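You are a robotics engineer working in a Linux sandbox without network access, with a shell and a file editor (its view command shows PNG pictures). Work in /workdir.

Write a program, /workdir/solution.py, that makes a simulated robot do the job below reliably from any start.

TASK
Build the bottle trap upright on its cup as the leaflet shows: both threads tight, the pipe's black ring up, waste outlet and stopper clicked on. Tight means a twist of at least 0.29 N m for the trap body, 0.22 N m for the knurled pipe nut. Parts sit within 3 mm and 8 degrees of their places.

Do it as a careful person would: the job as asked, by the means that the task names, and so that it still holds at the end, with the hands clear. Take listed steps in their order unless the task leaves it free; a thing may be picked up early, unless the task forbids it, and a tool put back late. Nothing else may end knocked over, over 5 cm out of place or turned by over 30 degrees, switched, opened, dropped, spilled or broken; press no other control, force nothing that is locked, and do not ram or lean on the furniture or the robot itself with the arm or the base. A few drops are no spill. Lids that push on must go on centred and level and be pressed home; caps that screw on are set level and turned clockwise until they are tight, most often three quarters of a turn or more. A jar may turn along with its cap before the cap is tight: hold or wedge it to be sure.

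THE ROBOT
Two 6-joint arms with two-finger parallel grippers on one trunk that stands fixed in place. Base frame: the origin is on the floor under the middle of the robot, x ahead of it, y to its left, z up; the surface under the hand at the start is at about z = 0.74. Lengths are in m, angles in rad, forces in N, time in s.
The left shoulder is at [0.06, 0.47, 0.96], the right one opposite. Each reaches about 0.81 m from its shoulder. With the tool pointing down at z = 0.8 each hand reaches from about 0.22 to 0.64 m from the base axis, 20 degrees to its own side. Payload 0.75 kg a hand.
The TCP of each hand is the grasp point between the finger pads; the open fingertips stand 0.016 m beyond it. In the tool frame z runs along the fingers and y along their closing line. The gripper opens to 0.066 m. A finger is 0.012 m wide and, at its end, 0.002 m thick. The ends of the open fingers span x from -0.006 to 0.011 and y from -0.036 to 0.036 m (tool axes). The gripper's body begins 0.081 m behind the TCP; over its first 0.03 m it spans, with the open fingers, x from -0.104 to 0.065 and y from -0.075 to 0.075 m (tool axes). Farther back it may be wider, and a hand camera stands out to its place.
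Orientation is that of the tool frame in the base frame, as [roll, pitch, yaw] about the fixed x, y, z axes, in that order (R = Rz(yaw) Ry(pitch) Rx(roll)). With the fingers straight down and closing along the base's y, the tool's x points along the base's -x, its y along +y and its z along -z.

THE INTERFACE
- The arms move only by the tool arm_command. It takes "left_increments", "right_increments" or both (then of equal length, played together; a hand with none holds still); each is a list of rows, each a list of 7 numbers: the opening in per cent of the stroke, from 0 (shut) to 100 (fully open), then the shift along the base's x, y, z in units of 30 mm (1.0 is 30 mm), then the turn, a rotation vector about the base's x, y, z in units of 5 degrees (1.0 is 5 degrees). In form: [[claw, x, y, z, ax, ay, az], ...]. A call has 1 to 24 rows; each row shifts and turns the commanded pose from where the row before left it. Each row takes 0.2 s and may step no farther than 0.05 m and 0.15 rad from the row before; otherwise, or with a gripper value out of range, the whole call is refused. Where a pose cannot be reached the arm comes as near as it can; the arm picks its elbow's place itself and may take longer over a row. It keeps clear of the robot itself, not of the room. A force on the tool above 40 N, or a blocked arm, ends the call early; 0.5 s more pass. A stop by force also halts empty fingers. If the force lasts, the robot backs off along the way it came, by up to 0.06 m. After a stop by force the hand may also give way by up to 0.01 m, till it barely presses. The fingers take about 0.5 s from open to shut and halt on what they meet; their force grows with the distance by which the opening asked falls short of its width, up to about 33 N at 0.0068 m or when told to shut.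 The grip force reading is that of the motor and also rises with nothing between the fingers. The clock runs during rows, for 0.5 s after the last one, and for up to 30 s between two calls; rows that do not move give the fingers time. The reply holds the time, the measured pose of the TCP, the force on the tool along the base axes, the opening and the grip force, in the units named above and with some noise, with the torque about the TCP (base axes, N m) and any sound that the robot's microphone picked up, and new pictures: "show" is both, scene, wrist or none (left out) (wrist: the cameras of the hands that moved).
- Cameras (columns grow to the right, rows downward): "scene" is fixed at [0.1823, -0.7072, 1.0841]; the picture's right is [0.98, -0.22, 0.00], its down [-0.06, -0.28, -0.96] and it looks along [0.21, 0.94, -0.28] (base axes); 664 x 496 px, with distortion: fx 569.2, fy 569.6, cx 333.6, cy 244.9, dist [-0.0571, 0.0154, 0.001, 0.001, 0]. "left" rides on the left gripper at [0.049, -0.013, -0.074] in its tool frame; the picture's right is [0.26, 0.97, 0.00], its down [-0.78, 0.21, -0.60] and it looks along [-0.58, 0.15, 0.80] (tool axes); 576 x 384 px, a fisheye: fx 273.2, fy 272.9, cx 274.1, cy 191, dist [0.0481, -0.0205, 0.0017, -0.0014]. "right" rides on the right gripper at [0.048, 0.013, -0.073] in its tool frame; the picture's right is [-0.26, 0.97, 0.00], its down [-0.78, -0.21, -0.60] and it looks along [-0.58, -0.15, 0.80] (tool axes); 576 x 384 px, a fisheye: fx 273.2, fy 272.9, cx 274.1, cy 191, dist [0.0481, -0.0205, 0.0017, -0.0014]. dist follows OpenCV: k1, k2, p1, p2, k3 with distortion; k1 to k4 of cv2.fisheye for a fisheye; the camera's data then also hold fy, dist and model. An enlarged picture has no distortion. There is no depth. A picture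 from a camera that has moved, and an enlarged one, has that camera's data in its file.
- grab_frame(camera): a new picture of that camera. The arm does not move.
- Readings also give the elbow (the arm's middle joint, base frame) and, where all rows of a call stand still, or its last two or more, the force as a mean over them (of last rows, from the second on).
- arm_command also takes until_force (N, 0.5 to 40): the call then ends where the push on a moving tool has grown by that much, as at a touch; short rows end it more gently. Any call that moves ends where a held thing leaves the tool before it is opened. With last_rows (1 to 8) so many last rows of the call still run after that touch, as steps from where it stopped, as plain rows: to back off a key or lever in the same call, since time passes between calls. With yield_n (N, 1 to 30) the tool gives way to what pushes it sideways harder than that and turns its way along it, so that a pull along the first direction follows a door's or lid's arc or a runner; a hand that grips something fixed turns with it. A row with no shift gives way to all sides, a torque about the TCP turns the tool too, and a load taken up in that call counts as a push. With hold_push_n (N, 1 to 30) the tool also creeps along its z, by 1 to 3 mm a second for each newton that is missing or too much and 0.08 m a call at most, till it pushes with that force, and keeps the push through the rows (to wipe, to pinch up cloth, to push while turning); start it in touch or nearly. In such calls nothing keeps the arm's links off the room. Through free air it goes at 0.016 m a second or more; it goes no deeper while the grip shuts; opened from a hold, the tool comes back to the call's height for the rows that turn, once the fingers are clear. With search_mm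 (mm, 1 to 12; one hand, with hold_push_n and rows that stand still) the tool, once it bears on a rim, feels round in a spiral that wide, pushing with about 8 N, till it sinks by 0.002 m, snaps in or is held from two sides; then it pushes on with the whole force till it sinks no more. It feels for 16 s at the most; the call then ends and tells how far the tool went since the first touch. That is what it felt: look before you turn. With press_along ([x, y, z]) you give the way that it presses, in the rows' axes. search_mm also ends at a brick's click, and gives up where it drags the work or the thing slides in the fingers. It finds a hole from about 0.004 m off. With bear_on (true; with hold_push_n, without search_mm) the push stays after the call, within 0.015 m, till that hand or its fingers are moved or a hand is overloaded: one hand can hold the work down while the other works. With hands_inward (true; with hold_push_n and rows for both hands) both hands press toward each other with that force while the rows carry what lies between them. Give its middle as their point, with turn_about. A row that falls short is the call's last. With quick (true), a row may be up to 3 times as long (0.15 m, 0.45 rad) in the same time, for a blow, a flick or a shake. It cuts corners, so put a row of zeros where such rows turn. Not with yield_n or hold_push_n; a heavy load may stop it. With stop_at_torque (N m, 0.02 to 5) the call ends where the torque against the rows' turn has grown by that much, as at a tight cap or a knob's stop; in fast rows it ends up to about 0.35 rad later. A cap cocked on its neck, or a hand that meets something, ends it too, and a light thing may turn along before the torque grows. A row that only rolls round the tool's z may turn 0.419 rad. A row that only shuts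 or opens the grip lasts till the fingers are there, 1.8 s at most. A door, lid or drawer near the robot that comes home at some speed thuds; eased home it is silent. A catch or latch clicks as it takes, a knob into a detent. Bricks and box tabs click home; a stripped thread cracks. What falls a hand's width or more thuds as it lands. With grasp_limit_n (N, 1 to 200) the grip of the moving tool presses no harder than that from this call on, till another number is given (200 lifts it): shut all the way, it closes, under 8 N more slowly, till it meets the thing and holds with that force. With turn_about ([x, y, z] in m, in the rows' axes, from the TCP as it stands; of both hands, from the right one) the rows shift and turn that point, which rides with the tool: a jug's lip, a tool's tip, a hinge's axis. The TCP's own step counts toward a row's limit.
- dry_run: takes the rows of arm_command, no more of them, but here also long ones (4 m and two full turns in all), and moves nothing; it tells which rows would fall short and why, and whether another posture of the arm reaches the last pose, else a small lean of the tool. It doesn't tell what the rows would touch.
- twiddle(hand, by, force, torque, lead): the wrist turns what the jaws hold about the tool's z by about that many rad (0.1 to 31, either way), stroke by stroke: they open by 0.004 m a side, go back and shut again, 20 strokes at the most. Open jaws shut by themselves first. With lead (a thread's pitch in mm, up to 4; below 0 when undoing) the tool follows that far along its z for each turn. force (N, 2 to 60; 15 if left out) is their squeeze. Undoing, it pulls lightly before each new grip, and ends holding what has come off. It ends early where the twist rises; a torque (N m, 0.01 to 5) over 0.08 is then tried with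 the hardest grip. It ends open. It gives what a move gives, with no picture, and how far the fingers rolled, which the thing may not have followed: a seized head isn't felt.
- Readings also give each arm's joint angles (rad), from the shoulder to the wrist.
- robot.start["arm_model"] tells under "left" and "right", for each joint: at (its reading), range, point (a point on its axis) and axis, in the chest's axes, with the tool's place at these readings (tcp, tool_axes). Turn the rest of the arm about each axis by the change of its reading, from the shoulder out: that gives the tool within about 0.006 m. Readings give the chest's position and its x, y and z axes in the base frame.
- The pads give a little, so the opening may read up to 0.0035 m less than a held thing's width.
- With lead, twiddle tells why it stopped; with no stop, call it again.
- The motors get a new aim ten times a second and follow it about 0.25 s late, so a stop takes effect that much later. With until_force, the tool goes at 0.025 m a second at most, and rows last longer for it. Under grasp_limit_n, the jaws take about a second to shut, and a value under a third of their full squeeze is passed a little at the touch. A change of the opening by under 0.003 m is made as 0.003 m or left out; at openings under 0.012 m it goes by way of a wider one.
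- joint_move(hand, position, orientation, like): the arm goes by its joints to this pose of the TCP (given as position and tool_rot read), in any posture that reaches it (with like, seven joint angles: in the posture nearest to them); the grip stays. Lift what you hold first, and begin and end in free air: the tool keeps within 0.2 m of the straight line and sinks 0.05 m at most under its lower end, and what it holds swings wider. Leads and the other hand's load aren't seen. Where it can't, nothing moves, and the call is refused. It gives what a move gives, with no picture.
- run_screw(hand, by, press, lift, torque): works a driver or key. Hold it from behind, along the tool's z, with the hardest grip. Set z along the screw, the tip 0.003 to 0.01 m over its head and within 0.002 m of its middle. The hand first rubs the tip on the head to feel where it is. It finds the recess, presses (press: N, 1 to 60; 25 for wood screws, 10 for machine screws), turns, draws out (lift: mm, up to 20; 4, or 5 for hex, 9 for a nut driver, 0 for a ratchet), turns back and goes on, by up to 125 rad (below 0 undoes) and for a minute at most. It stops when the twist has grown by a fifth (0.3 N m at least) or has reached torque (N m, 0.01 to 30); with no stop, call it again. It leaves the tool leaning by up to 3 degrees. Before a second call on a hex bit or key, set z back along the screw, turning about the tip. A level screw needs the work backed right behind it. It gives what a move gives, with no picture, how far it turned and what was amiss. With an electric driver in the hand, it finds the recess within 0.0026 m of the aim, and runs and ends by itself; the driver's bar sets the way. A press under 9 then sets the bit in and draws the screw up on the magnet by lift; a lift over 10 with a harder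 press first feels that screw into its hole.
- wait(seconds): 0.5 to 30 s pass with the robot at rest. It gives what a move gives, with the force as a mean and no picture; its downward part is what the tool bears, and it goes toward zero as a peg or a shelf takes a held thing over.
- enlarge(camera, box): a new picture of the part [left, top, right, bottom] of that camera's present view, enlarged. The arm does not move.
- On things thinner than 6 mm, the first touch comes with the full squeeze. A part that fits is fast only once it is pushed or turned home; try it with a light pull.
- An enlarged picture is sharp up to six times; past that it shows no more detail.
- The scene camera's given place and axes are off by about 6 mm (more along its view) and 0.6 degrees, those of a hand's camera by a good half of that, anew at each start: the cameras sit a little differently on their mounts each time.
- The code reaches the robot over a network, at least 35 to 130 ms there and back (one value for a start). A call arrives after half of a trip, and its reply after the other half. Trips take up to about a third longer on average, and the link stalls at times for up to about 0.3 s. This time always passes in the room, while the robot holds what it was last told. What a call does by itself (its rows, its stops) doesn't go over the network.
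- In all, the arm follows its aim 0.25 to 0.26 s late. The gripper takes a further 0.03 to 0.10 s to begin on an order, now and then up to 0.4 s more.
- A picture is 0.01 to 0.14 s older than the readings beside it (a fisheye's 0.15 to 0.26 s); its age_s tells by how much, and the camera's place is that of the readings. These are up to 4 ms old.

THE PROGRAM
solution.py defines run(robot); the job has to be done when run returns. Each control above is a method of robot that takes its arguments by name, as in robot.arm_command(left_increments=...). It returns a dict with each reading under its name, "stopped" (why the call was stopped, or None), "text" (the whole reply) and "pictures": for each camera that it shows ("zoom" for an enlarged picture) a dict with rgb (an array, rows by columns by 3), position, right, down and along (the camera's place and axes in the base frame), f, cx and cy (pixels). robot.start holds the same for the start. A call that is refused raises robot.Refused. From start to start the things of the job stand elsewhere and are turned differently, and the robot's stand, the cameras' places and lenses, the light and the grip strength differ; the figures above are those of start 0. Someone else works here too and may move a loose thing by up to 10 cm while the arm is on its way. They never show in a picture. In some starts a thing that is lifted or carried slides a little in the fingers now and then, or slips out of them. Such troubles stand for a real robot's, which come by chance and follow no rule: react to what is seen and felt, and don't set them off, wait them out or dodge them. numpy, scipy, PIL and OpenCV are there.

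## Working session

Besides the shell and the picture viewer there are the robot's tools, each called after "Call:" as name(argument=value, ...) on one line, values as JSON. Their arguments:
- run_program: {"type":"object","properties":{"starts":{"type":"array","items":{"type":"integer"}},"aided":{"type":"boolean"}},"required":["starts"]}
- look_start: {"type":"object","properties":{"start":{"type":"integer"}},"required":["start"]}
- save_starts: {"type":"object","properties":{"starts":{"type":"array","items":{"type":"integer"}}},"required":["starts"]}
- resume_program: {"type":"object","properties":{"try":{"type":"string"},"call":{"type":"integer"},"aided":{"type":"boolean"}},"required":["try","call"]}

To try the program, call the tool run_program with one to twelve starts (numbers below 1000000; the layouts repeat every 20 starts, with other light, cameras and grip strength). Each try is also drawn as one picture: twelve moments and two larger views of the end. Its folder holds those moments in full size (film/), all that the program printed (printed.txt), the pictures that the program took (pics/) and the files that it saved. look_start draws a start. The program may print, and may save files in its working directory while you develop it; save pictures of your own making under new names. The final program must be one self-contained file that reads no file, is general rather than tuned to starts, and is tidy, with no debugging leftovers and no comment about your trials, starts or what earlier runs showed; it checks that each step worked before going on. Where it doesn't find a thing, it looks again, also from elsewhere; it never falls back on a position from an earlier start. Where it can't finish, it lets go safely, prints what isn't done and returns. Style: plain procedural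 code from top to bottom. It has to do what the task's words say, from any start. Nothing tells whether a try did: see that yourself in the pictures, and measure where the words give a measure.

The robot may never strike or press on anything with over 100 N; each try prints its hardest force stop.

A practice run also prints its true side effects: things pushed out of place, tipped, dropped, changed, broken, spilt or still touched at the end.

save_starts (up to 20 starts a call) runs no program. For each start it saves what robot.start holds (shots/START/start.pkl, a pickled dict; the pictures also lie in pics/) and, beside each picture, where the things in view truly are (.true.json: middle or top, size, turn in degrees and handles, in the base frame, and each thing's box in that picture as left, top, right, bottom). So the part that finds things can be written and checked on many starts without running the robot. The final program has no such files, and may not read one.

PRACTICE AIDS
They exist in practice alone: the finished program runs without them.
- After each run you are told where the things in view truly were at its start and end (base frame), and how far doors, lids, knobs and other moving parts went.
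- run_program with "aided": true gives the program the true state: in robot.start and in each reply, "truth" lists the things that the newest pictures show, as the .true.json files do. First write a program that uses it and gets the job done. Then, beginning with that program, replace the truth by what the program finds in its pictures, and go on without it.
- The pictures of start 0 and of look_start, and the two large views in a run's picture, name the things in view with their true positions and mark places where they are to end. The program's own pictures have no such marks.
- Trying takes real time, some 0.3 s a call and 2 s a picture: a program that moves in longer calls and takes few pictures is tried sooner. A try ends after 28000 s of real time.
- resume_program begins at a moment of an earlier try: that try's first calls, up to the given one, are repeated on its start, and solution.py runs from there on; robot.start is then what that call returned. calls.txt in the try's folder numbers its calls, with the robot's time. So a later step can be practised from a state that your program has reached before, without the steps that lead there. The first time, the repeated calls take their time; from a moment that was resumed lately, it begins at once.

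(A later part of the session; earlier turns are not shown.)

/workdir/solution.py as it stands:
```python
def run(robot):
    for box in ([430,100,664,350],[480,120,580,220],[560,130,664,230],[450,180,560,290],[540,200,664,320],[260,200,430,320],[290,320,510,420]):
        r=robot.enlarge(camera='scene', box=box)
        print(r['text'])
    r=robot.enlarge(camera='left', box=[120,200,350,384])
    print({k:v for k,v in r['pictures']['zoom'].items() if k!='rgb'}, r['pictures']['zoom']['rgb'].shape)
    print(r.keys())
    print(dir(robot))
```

Call:
run_program(starts=[0])

```text
start 0: the program ran to its end; ended at 1 s after 8 calls; force stops 0; side effects: none; picture: runs/002_start0/film.png
truly, at the start (base frame, m): trap cup middle [0.449, 0.11, 0.77], turned -66.0 degrees; cup seal middle [0.343, 0.283, 0.755], turned -103.0 degrees; inlet pipe middle [0.486, -0.089, 0.795], turned -78.0 degrees; pipe washer middle [0.409, 0.35, 0.756], turned -103.0 degrees; hair sieve middle [0.403, -0.108, 0.762], turned -78.0 degrees; trap body middle [0.51, 0.297, 0.783], turned -103.0 degrees; knurled pipe nut middle [0.32, -0.126, 0.755], turned -78.0 degrees; waste outlet middle [0.46, -0.182, 0.765], turned -78.0 degrees; mushroom stopper middle [0.368, -0.203, 0.755], turned -78.0 degrees; brown waste tray middle [0.407, -0.148, 0.745], turned -78.0 degrees; brown trap tray middle [0.434, 0.303, 0.746], turned -103.0 degrees; bottle trap leaflet middle [0.741, 0.095, 0.873], turned -85.0 degrees
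truly, at the end (base frame, m): trap cup middle [0.449, 0.11, 0.77], turned -66.0 degrees; cup seal middle [0.343, 0.283, 0.755], turned -103.0 degrees; inlet pipe middle [0.486, -0.089, 0.795], turned -78.0 degrees; pipe washer middle [0.409, 0.35, 0.756], turned -103.0 degrees; hair sieve middle [0.403, -0.108, 0.762], turned -78.0 degrees; trap body middle [0.51, 0.297, 0.783], turned -103.0 degrees; knurled pipe nut middle [0.32, -0.126, 0.755], turned -78.0 degrees; waste outlet middle [0.46, -0.182, 0.765], turned -78.0 degrees; mushroom stopper middle [0.368, -0.203, 0.755], turned -78.0 degrees; brown waste tray middle [0.407, -0.148, 0.745], turned -78.0 degrees; brown trap tray middle [0.434, 0.303, 0.746], turned -103.0 degrees; bottle trap leaflet middle [0.741, 0.095, 0.873], turned -85.0 degrees
1.95 times; it has an f, cx and cy of its own
4.91 times; it has an f, cx and cy of its own
4.88 times; it has an f, cx and cy of its own
4.49 times; it has an f, cx and cy of its own
4.08 times; it has an f, cx and cy of its own
3.90 times; it has an f, cx and cy of its own
2.99 times; it has an f, cx and cy of its own
{'position': array([0.2965, 0.0606, 1.107 ]), 'right': array([-0.2517,  0.9676,  0.0182]), 'down': array([0.783 , 0.1926, 0.5914]), 'along': array([ 0.5688,  0.1631, -0.8062]), 'f': 526.1, 'cx': 398.5, 'cy': 29.1, 'age_s': 0.209} (576, 576, 3)
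dict_keys(['stopped', 'text', '1.93 times; it has an f, cx and cy of its own', 'pictures'])
['Refused', '__class__', '__delattr__', '__dict__', '__dir__', '__doc__', '__eq__', '__firstlineno__', '__format__', '__ge__', '__getattr__', '__getattribute__', '__getstate__', '__gt__', '__hash__', '__init__', '__init_subclass__', '__le__', '__lt__', '__module__', '__ne__', '__new__', '__reduce__', '__reduce_ex__', '__repr__', '__setattr__', '__sizeof__', '__static_attributes__', '__str__', '__subclasshook__', '__weakref__', '_answer', '_n', 'start']
```

```bash
cd /workdir && ls -R runs; cat runs/002_start0/calls.txt
```

```text
runs:
002_start0

runs/002_start0:
calls.txt
film
film.png
pics
printed.txt
solution.py

runs/002_start0/film:
00_0s.png
01_0s.png
02_0s.png
03_0s.png
04_0s.png
05_0s.png
06_1s.png
07_1s.png
08_1s.png
09_1s.png
10_1s.png
11_1s.png

runs/002_start0/pics:
000_left.json
000_left.png
000_right.json
000_right.png
000_scene.json
000_scene.png
001_zoom.json
001_zoom.png
002_zoom.json
002_zoom.png
003_zoom.json
003_zoom.png
004_zoom.json
004_zoom.png
005_zoom.json
005_zoom.png
006_zoom.json
006_zoom.png
007_zoom.json
007_zoom.png
008_zoom.json
008_zoom.png
1 0.1 s enlarge
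2 0.1 s enlarge
3 0.2 s enlarge
4 0.2 s enlarge
5 0.3 s enlarge
6 0.4 s enlarge
7 0.4 s enlarge
8 0.5 s enlarge
```

View /workdir/view/scenes0.png

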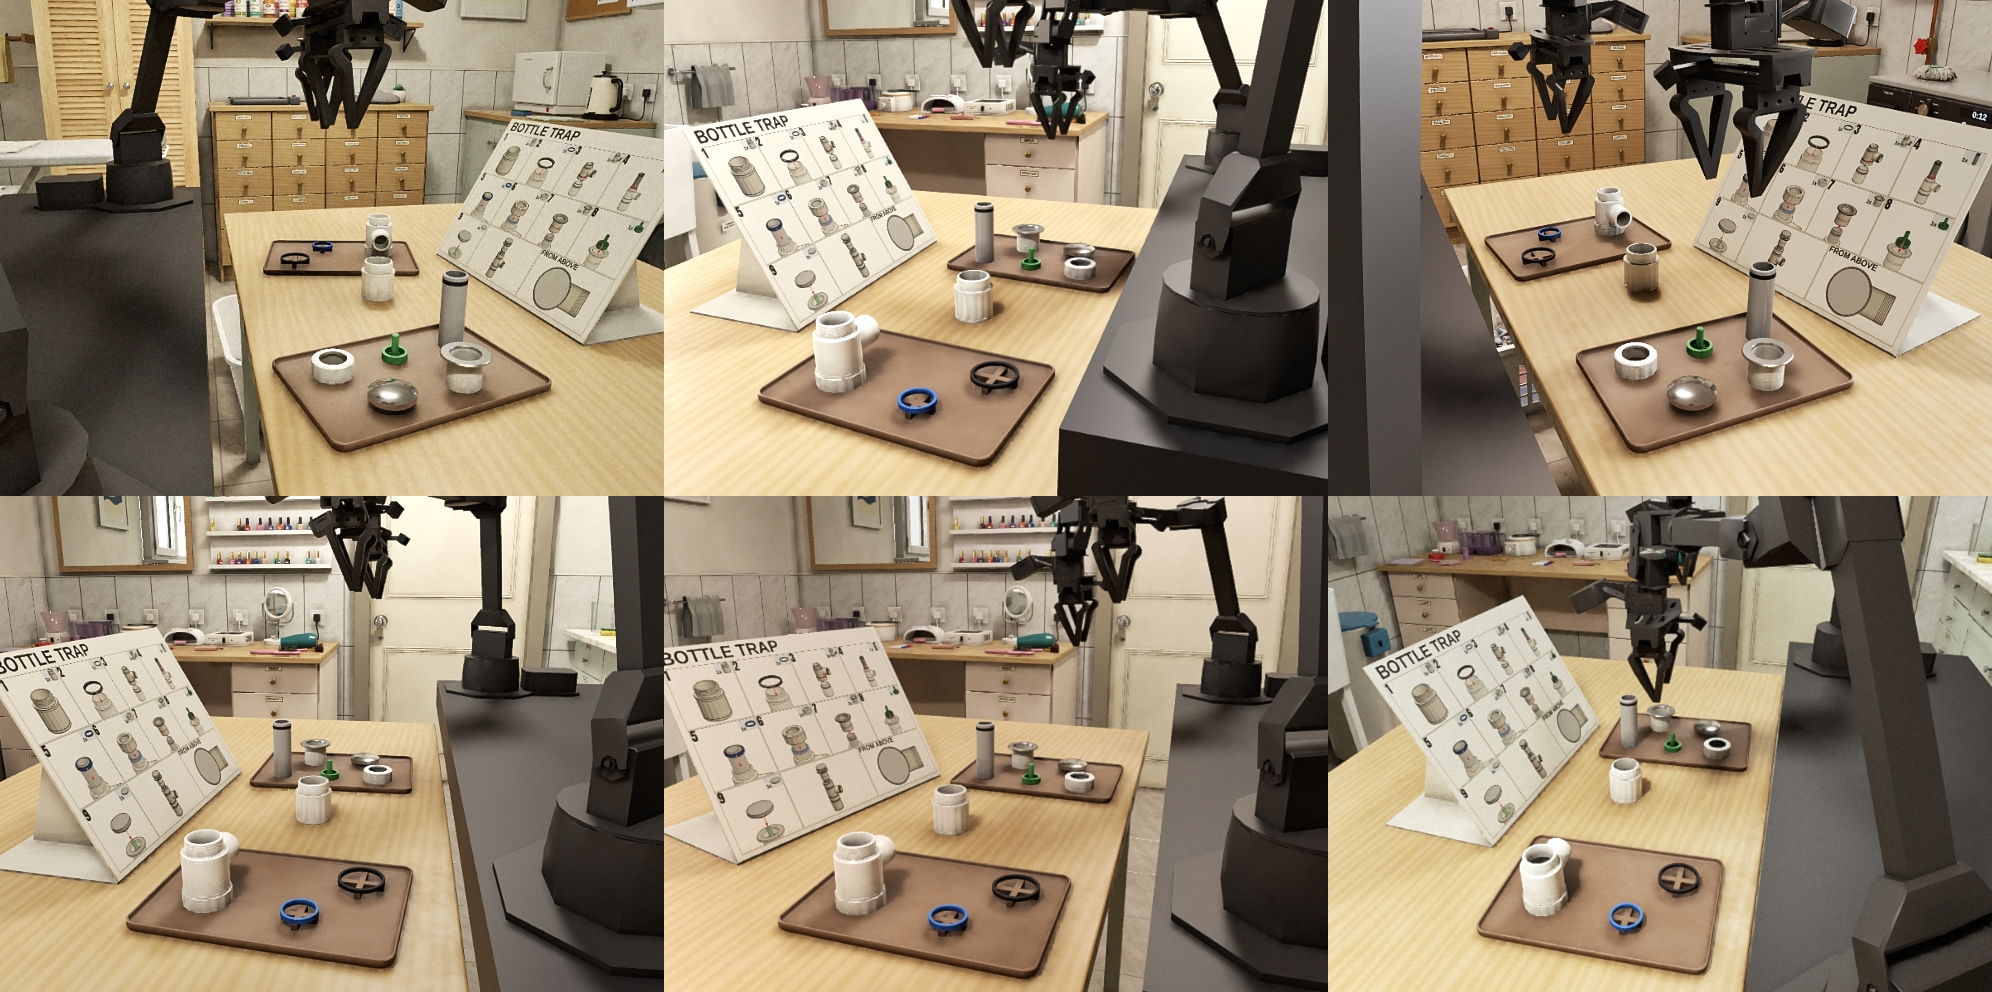

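View /workdir/runs/002_start0/film.png

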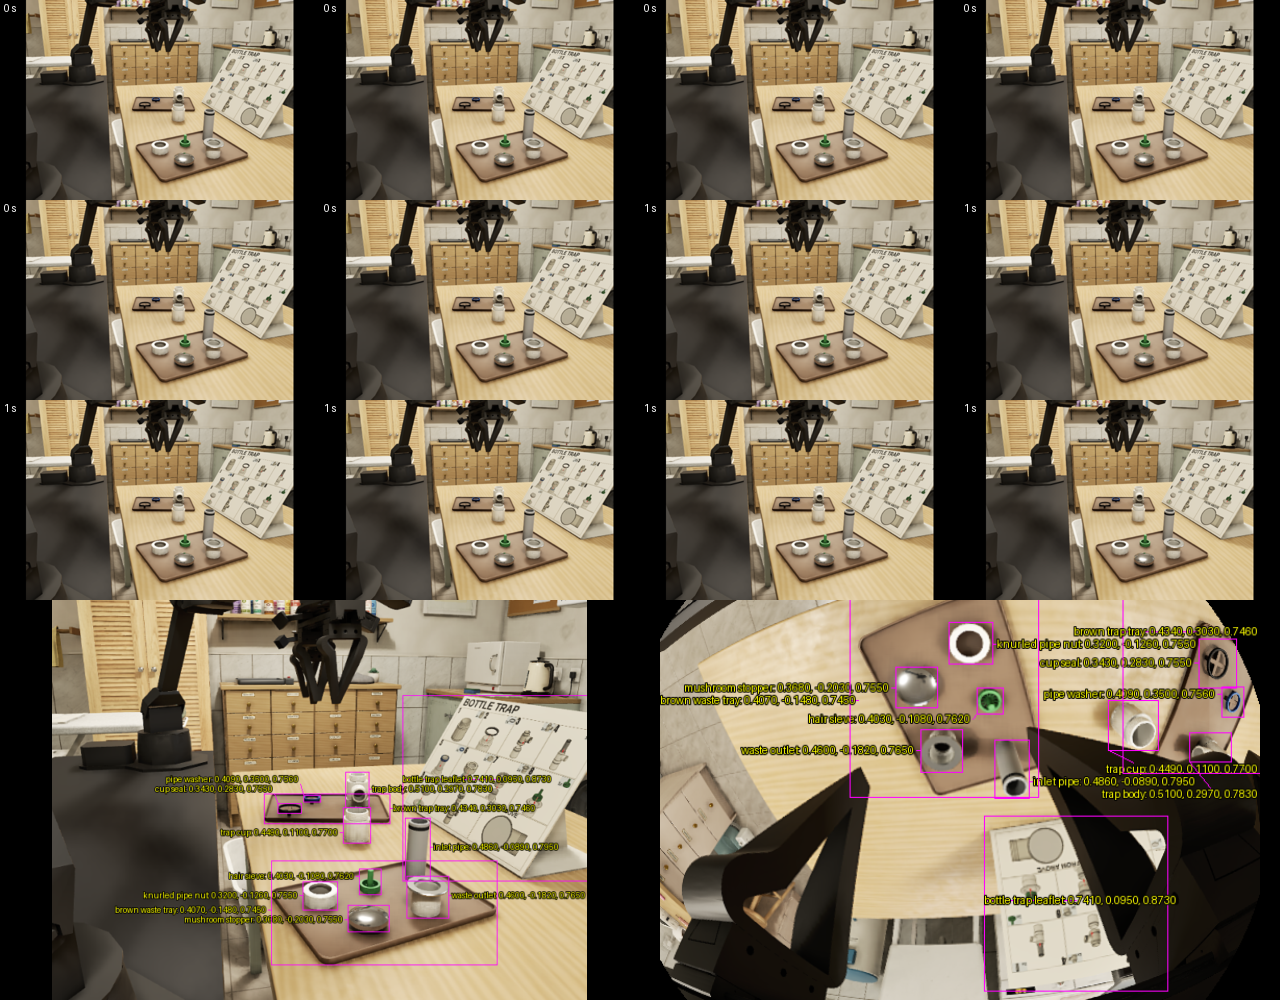

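```bash
cd /workdir && python3 -c "
import cv2, numpy as np
ims=[cv2.imread(f'runs/002_start0/pics/00{i}_zoom.png') for i in range(1,9)]
print([i.shape for i in ims])
ims=[cv2.resize(i,(664,664)) for i in ims]
cv2.imwrite('view/a.png', np.vstack([np.hstack(ims[1:3]),np.hstack(ims[3:5])]))
cv2.imwrite('view/b.png', np.hstack(ims[5:7]))
"
```

```text
[(498, 664, 3), (498, 664, 3), (498, 664, 3), (498, 664, 3), (498, 664, 3), (498, 664, 3), (498, 664, 3), (576, 576, 3)]
```

View /workdir/view/a.png

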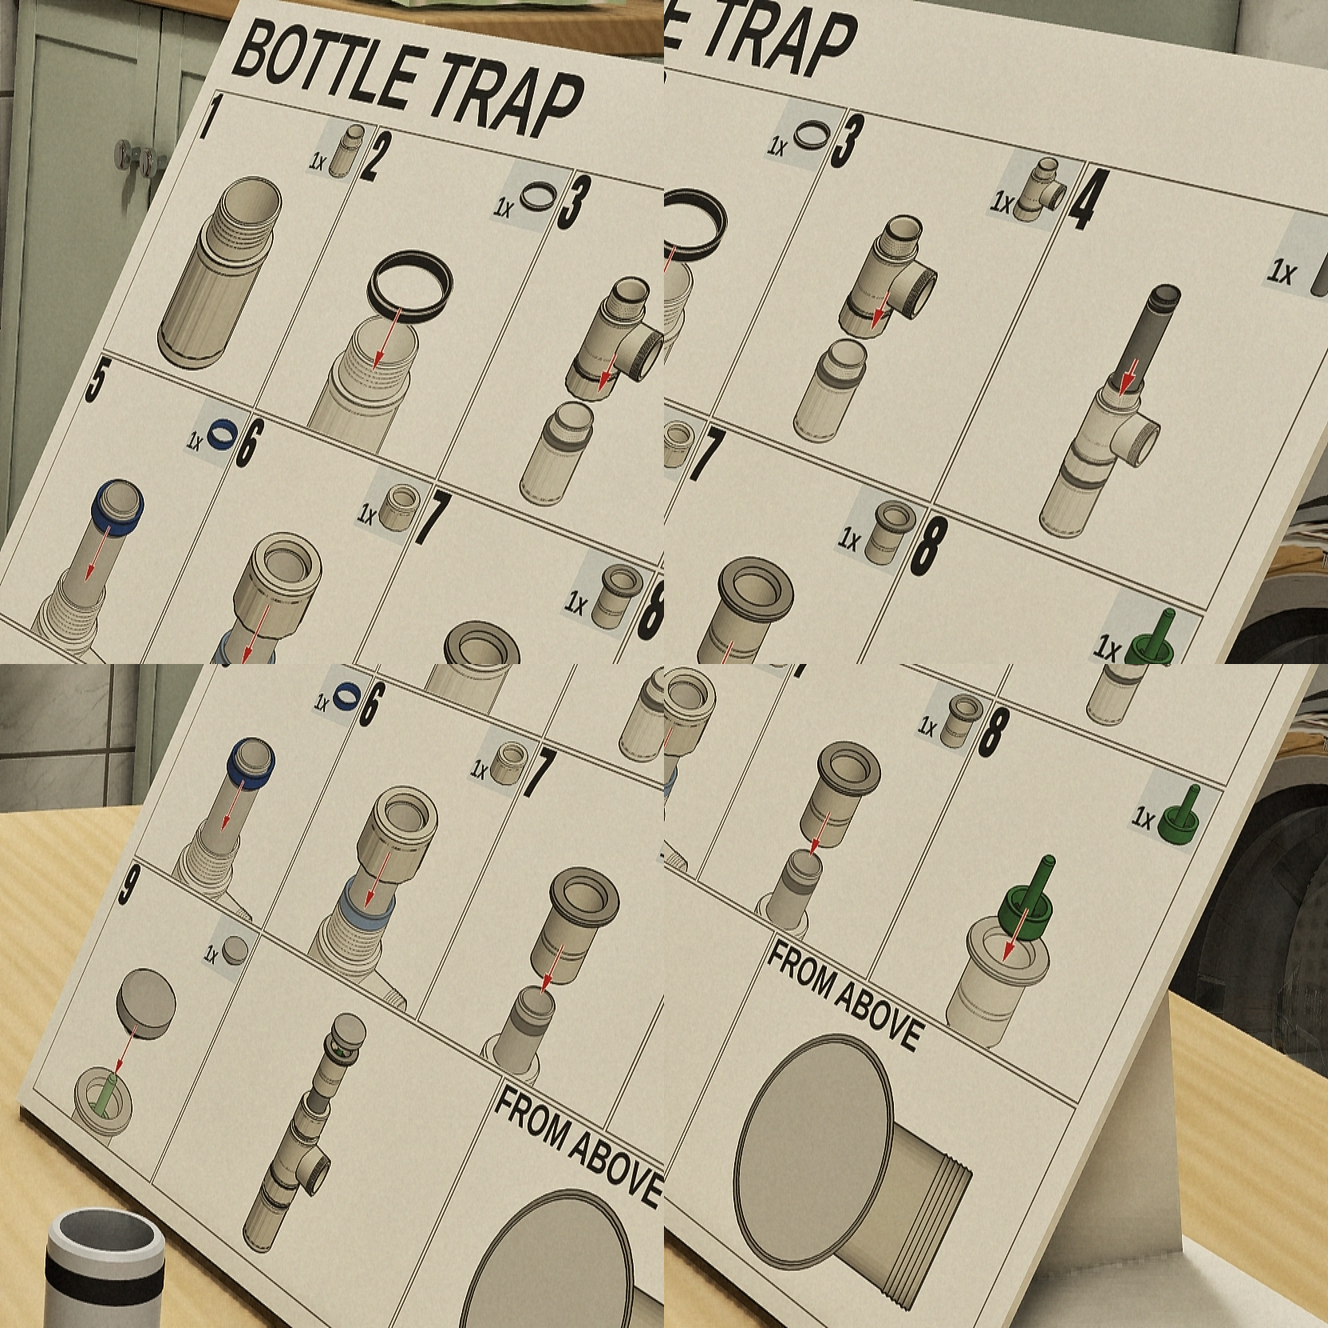

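View /workdir/view/b.png

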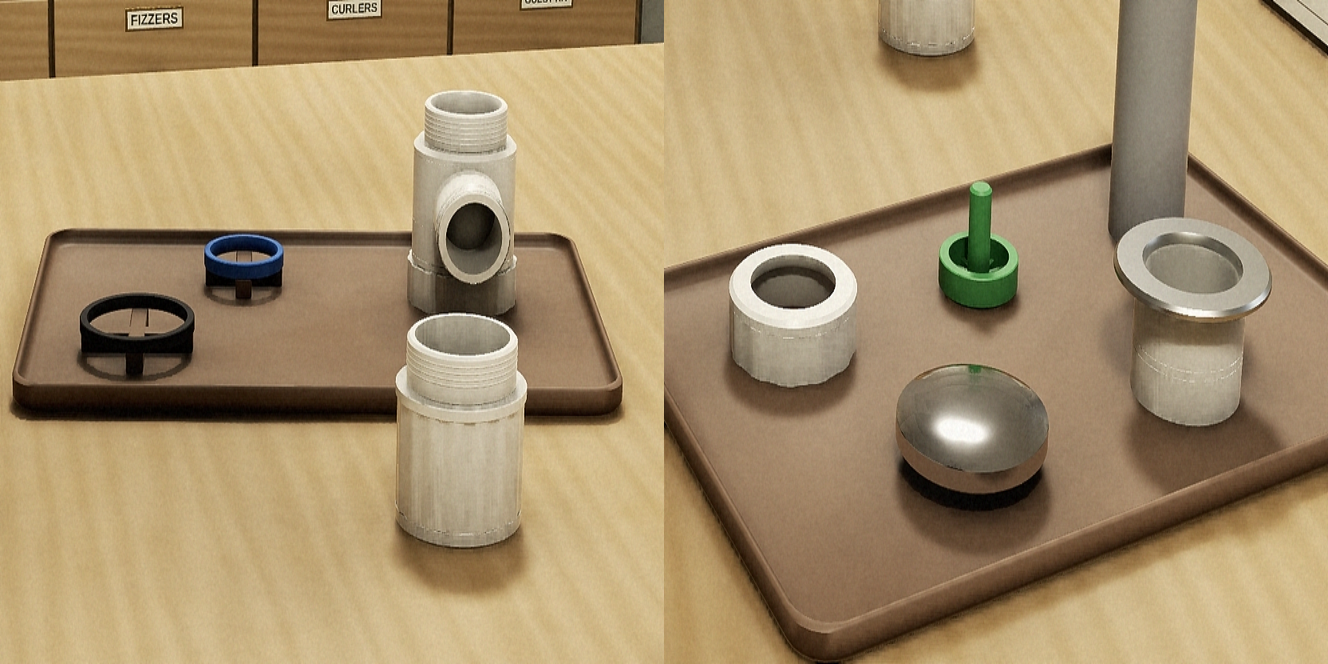

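```bash
cd /workdir && mkdir -p dev
cat > dev/explib.py <<'E'
import numpy as np, pickle, math
from scipy.spatial.transform import Rotation as Rot
np.set_printoptions(precision=4, suppress=True, linewidth=200)
LOG=[]
class S: pass
def init(robot):
    S.robot=robot; S.r=robot.start; S.n=0
    S.cmd={h:pose(h) for h in ('left','right')}
    S.grip={'left':100.,'right':100.}
def pose(h,r=None):
    r=r or S.r
    return np.array(r[h+'_position']), Rot.from_euler('xyz',r[h+'_tool_rot']).as_matrix()
def call(name,tag='',**kw):
    r=getattr(S.robot,name)(**kw)
    if 'left_position' in r: S.r=r
    S.n+=1
    LOG.append(dict(name=name,tag=tag,kw=kw,r=r,cmd={h:(S.cmd[h][0].copy(),S.cmd[h][1].copy()) for h in S.cmd}, last={k:v for k,v in S.r.items() if k!='pictures'}))
    return r
def save():
    pickle.dump(LOG,open('log.pkl','wb'))
def toolR(az,tilt=0.,roll=0.):
    # az: horizontal direction in which the tool leans / -x points; tilt from straight down
    R=np.array([[-1,0,0],[0,1,0],[0,0,-1.]])
    return Rot.from_euler('z',az).as_matrix()@Rot.from_euler('y',-tilt).as_matrix()@R@Rot.from_euler('z',roll).as_matrix()
def go(h,p=None,R=None,grip=None,step=0.03,astep=0.12,hold=0,tag='',show='none',nmin=1,**kw):
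    p0,R0=S.cmd[h]
    p=p0 if p is None else np.array(p,float); R=R0 if R is None else R
    if grip is not None: S.grip[h]=grip
    d=p-p0; w=Rot.from_matrix(R@R0.T).as_rotvec()
    n=max(nmin,int(math.ceil(max(np.linalg.norm(d)/step,np.linalg.norm(w)/astep))))
    rows=[[S.grip[h],*(d/n/0.03),*(np.degrees(w/n)/5)]]*n+[[S.grip[h],0,0,0,0,0,0]]*hold
    rows=[[float(v) for v in r] for r in rows]
    S.cmd[h]=(p,R)
    for i in range(0,len(rows),24):
        r=call('arm_command',tag,**{h+'_increments':rows[i:i+24]},show=show if i+24>=len(rows) else 'none',**kw)
        if r['stopped']: print('STOP',r['stopped']); break
    return r
def err(h):
    p,R=pose(h); pc,Rc=S.cmd[h]
    return (p-pc)*1000, np.degrees(Rot.from_matrix(R@Rc.T).as_rotvec())
def rep(h,tag=''):
    e,w=err(h)
    print(f"{S.n:3d} t={S.r['t']:.1f} {tag:14s} p={np.array(S.r[h+'_position'])} e={np.round(e,1)} w={np.round(w,2)} F={S.r[h+'_force']} M={S.r[h+'_moment']} gap={S.r[h+'_finger_gap']} gf={S.r[h+'_grasp_force']}")
def project(c,P):
    P=np.atleast_2d(P)-c['position']
    x,y,z=P@c['right'],P@c['down'],P@c['along']
    fy=c.get('fy',c['f'])
    if c.get('model')=='fisheye':
        r=np.hypot(x,y)+1e-12; t=np.arctan2(r,z); k=c['dist']
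        td=t*(1+k[0]*t**2+k[1]*t**4+k[2]*t**6+k[3]*t**8); u,v=x/r*td,y/r*td
    else:
        u,v=x/z,y/z
        if c.get('model')=='radial':
            k1,k2,p1,p2,k3=c['dist']; r2=u*u+v*v; g=1+k1*r2+k2*r2**2+k3*r2**3
            u,v=u*g+2*p1*u*v+p2*(r2+2*u*u), v*g+p1*(r2+2*v*v)+2*p2*u*v
    return np.stack([c['cx']+c['f']*u,c['cy']+fy*v],-1)
def zoom_scene(P,half,tag=''):
    u,v=project(S.robot.start['pictures']['scene'],np.array(P))[0]
    b=[u-half*4/3,v-half,u+half*4/3,v+half]
    b=[int(max(0,b[0])),int(max(0,b[1])),int(min(664,b[2])),int(min(496,b[3]))]
    return call('enlarge',tag,camera='scene',box=b)
E
cat > dev/mk.sh <<'E'
#!/bin/bash
cd /workdir; cat "$@" > solution.py; python3 -m py_compile solution.py
E
chmod +x dev/mk.sh
cat > dev/e1.py <<'E'
def run(robot):
    init(robot)
    print([k for k in robot.start]); print(robot.start.get('truth'))
    T={t['name']:t for t in robot.start['truth']} if isinstance(robot.start['truth'],list) else None
    cup=np.array([0.449,0.11,0.77])
    az=math.atan2(cup[1]-0.47,cup[0]-0.06)
    go('right',[0.3,-0.3,1.05])
    rep('right')
    r=go('left',[cup[0],cup[1],0.86],toolR(az),show='wrist'); rep('left','over cup'); print(r['text']); print(r.get('truth'))
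    for i in range(2):
        go('left'); rep('left','zero')
    r=call('enlarge',camera='left',box=[174,20,374,220]); print(r.get('truth'))
    zoom_scene([cup[0],cup[1],0.93],90)
    p0=S.cmd['left'][0].copy()
    for ax in range(3):
        for k in list(range(1,7))+list(range(5,-7,-1))+list(range(-5,1)):
            p=p0.copy(); p[ax]+=k*0.002
            go('left',p); rep('left',f'ax{ax} {k}')
    save()
E
dev/mk.sh dev/explib.py dev/e1.py
```

```text
(no output)
```

Call:
run_program(starts=[0], aided=true)

```text
start 0: the program ran to its end; ended at 61 s after 78 calls; force stops 0; side effects: none; picture: runs/003_start0/film.png
truly, at the start (base frame, m): trap cup middle [0.449, 0.11, 0.77], turned -66.0 degrees; cup seal middle [0.343, 0.283, 0.755], turned -103.0 degrees; inlet pipe middle [0.486, -0.089, 0.795], turned -78.0 degrees; pipe washer middle [0.409, 0.35, 0.756], turned -103.0 degrees; hair sieve middle [0.403, -0.108, 0.762], turned -78.0 degrees; trap body middle [0.51, 0.297, 0.783], turned -103.0 degrees; knurled pipe nut middle [0.32, -0.126, 0.755], turned -78.0 degrees; waste outlet middle [0.46, -0.182, 0.765], turned -78.0 degrees; mushroom stopper middle [0.368, -0.203, 0.755], turned -78.0 degrees; brown waste tray middle [0.407, -0.148, 0.745], turned -78.0 degrees; brown trap tray middle [0.434, 0.303, 0.746], turned -103.0 degrees; bottle trap leaflet middle [0.741, 0.095, 0.873], turned -85.0 degrees
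truly, at the end (base frame, m): trap cup middle [0.449, 0.11, 0.77], turned -66.0 degrees; cup seal middle [0.343, 0.283, 0.755], turned -103.0 degrees; inlet pipe middle [0.486, -0.089, 0.795], turned -78.0 degrees; pipe washer middle [0.409, 0.35, 0.756], turned -103.0 degrees; hair sieve middle [0.403, -0.108, 0.762], turned -78.0 degrees; trap body middle [0.51, 0.297, 0.783], turned -103.0 degrees; knurled pipe nut middle [0.32, -0.126, 0.755], turned -78.0 degrees; waste outlet middle [0.46, -0.182, 0.765], turned -78.0 degrees; mushroom stopper middle [0.368, -0.203, 0.755], turned -78.0 degrees; brown trap tray middle [0.434, 0.303, 0.746], turned -103.0 degrees; bottle trap leaflet middle [0.741, 0.095, 0.873], turned -85.0 degrees; brown waste tray middle [0.407, -0.148, 0.745], turned -78.0 degrees
0.8577] e=[ -4.7   3.8 -10.3] w=[0.54 2.07 0.02] F=[3.2, -2.3, -2.6] M=[0.09, 0.02, -0.04] gap=0.066 gf=0.0
 63 t=49.2 ax2 3          p=[0.4453 0.1129 0.8578] e=[-3.7  2.9 -8.2] w=[ 0.27  1.78 -0.04] F=[5.7, -5.5, -1.4] M=[0.13, 0.08, 0.0] gap=0.066 gf=0.2
 64 t=50.0 ax2 2          p=[0.4457 0.1126 0.8579] e=[-3.3  2.6 -6.1] w=[0.15 1.65 0.07] F=[3.5, -3.1, -0.5] M=[0.14, 0.07, 0.0] gap=0.066 gf=0.0
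 65 t=50.8 ax2 1          p=[0.4461 0.1119 0.8579] e=[-2.9  1.9 -4.1] w=[-0.    1.48  0.07] F=[5.1, -4.0, -0.2] M=[0.1, 0.1, 0.0] gap=0.066 gf=0.0
 66 t=51.5 ax2 0          p=[0.4459 0.1123 0.8557] e=[-3.1  2.3 -4.3] w=[-0.04  1.44  0.07] F=[5.3, -4.7, 0.2] M=[0.08, 0.08, -0.02] gap=0.066 gf=0.1
 67 t=52.3 ax2 -1         p=[0.4463 0.112  0.8554] e=[-2.7  2.  -2.6] w=[-0.2   1.27  0.07] F=[4.3, -3.9, 1.2] M=[0.07, 0.06, 0.05] gap=0.066 gf=0.2
 68 t=53.1 ax2 -2         p=[0.4465 0.1119 0.8542] e=[-2.5  1.9 -1.8] w=[-0.23  1.23  0.07] F=[3.5, -3.7, 0.3] M=[0.09, 0.08, 0.01] gap=0.066 gf=0.0
 69 t=53.9 ax2 -3         p=[0.4468 0.1116 0.8541] e=[-2.2  1.6  0.1] w=[-0.39  1.06  0.07] F=[0.7, -2.2, 0.3] M=[0.06, 0.06, -0.01] gap=0.066 gf=0.0
 70 t=54.6 ax2 -4         p=[0.4475 0.1112 0.8538] e=[-1.5  1.2  1.8] w=[-0.47  0.98 -0.05] F=[0.6, -1.6, 0.4] M=[0.12, 0.12, 0.03] gap=0.066 gf=0.0
 71 t=55.4 ax2 -5         p=[0.448  0.1108 0.8535] e=[-1.   0.8  3.5] w=[-0.58  0.85 -0.05] F=[1.7, -1.4, 0.8] M=[0.1, 0.09, -0.01] gap=0.066 gf=0.1
 72 t=56.1 ax2 -6         p=[0.4479 0.1108 0.8528] e=[-1.1  0.8  4.8] w=[-0.66  0.77 -0.05] F=[2.0, -2.2, 1.0] M=[0.06, 0.06, 0.01] gap=0.066 gf=0.0
 73 t=56.9 ax2 -5         p=[0.4477 0.111  0.8525] e=[-1.3  1.   2.5] w=[-0.66  0.77 -0.05] F=[1.8, -2.7, 1.1] M=[0.01, 0.06, 0.01] gap=0.066 gf=0.1
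 74 t=57.7 ax2 -4         p=[0.4475 0.1111 0.852 ] e=[-1.5  1.1  0. ] w=[-0.58  0.85 -0.05] F=[2.1, -2.0, 0.4] M=[-0.06, -0.05, 0.01] gap=0.066 gf=0.0
 75 t=58.4 ax2 -3         p=[0.4471 0.1115 0.8519] e=[-1.9  1.5 -2.1] w=[-0.47  0.98  0.01] F=[2.4, -2.3, -0.1] M=[-0.05, -0.11, 0.01] gap=0.066 gf=0.0
 76 t=59.2 ax2 -2         p=[0.4459 0.1126 0.8521] e=[-3.1  2.6 -3.9] w=[-0.19  1.27 -0.04] F=[0.4, -1.3, 0.0] M=[-0.07, -0.08, -0.01] gap=0.066 gf=0.1
 77 t=60.0 ax2 -1         p=[0.4456 0.1129 0.8522] e=[-3.4  2.9 -5.8] w=[-0.12  1.36 -0.04] F=[0.7, -0.9, -1.5] M=[-0.07, -0.06, 0.0] gap=0.066 gf=0.0
 78 t=60.7 ax2 0          p=[0.4445 0.1138 0.8527] e=[-4.5  3.8 -7.3] w=[0.16 1.65 0.02] F=[-2.2, 2.4, -0.6] M=[-0.05, -0.08, -0.01] gap=0.066 gf=0.1
```

```bash
cd /workdir; ls runs runs/*/ | tail -20
```

```text
runs:
002_start0
003_start0

runs/002_start0/:
calls.txt
film
film.png
pics
printed.txt
solution.py

runs/003_start0/:
calls.txt
film
film.png
log.pkl
pics
printed.txt
solution.py
```

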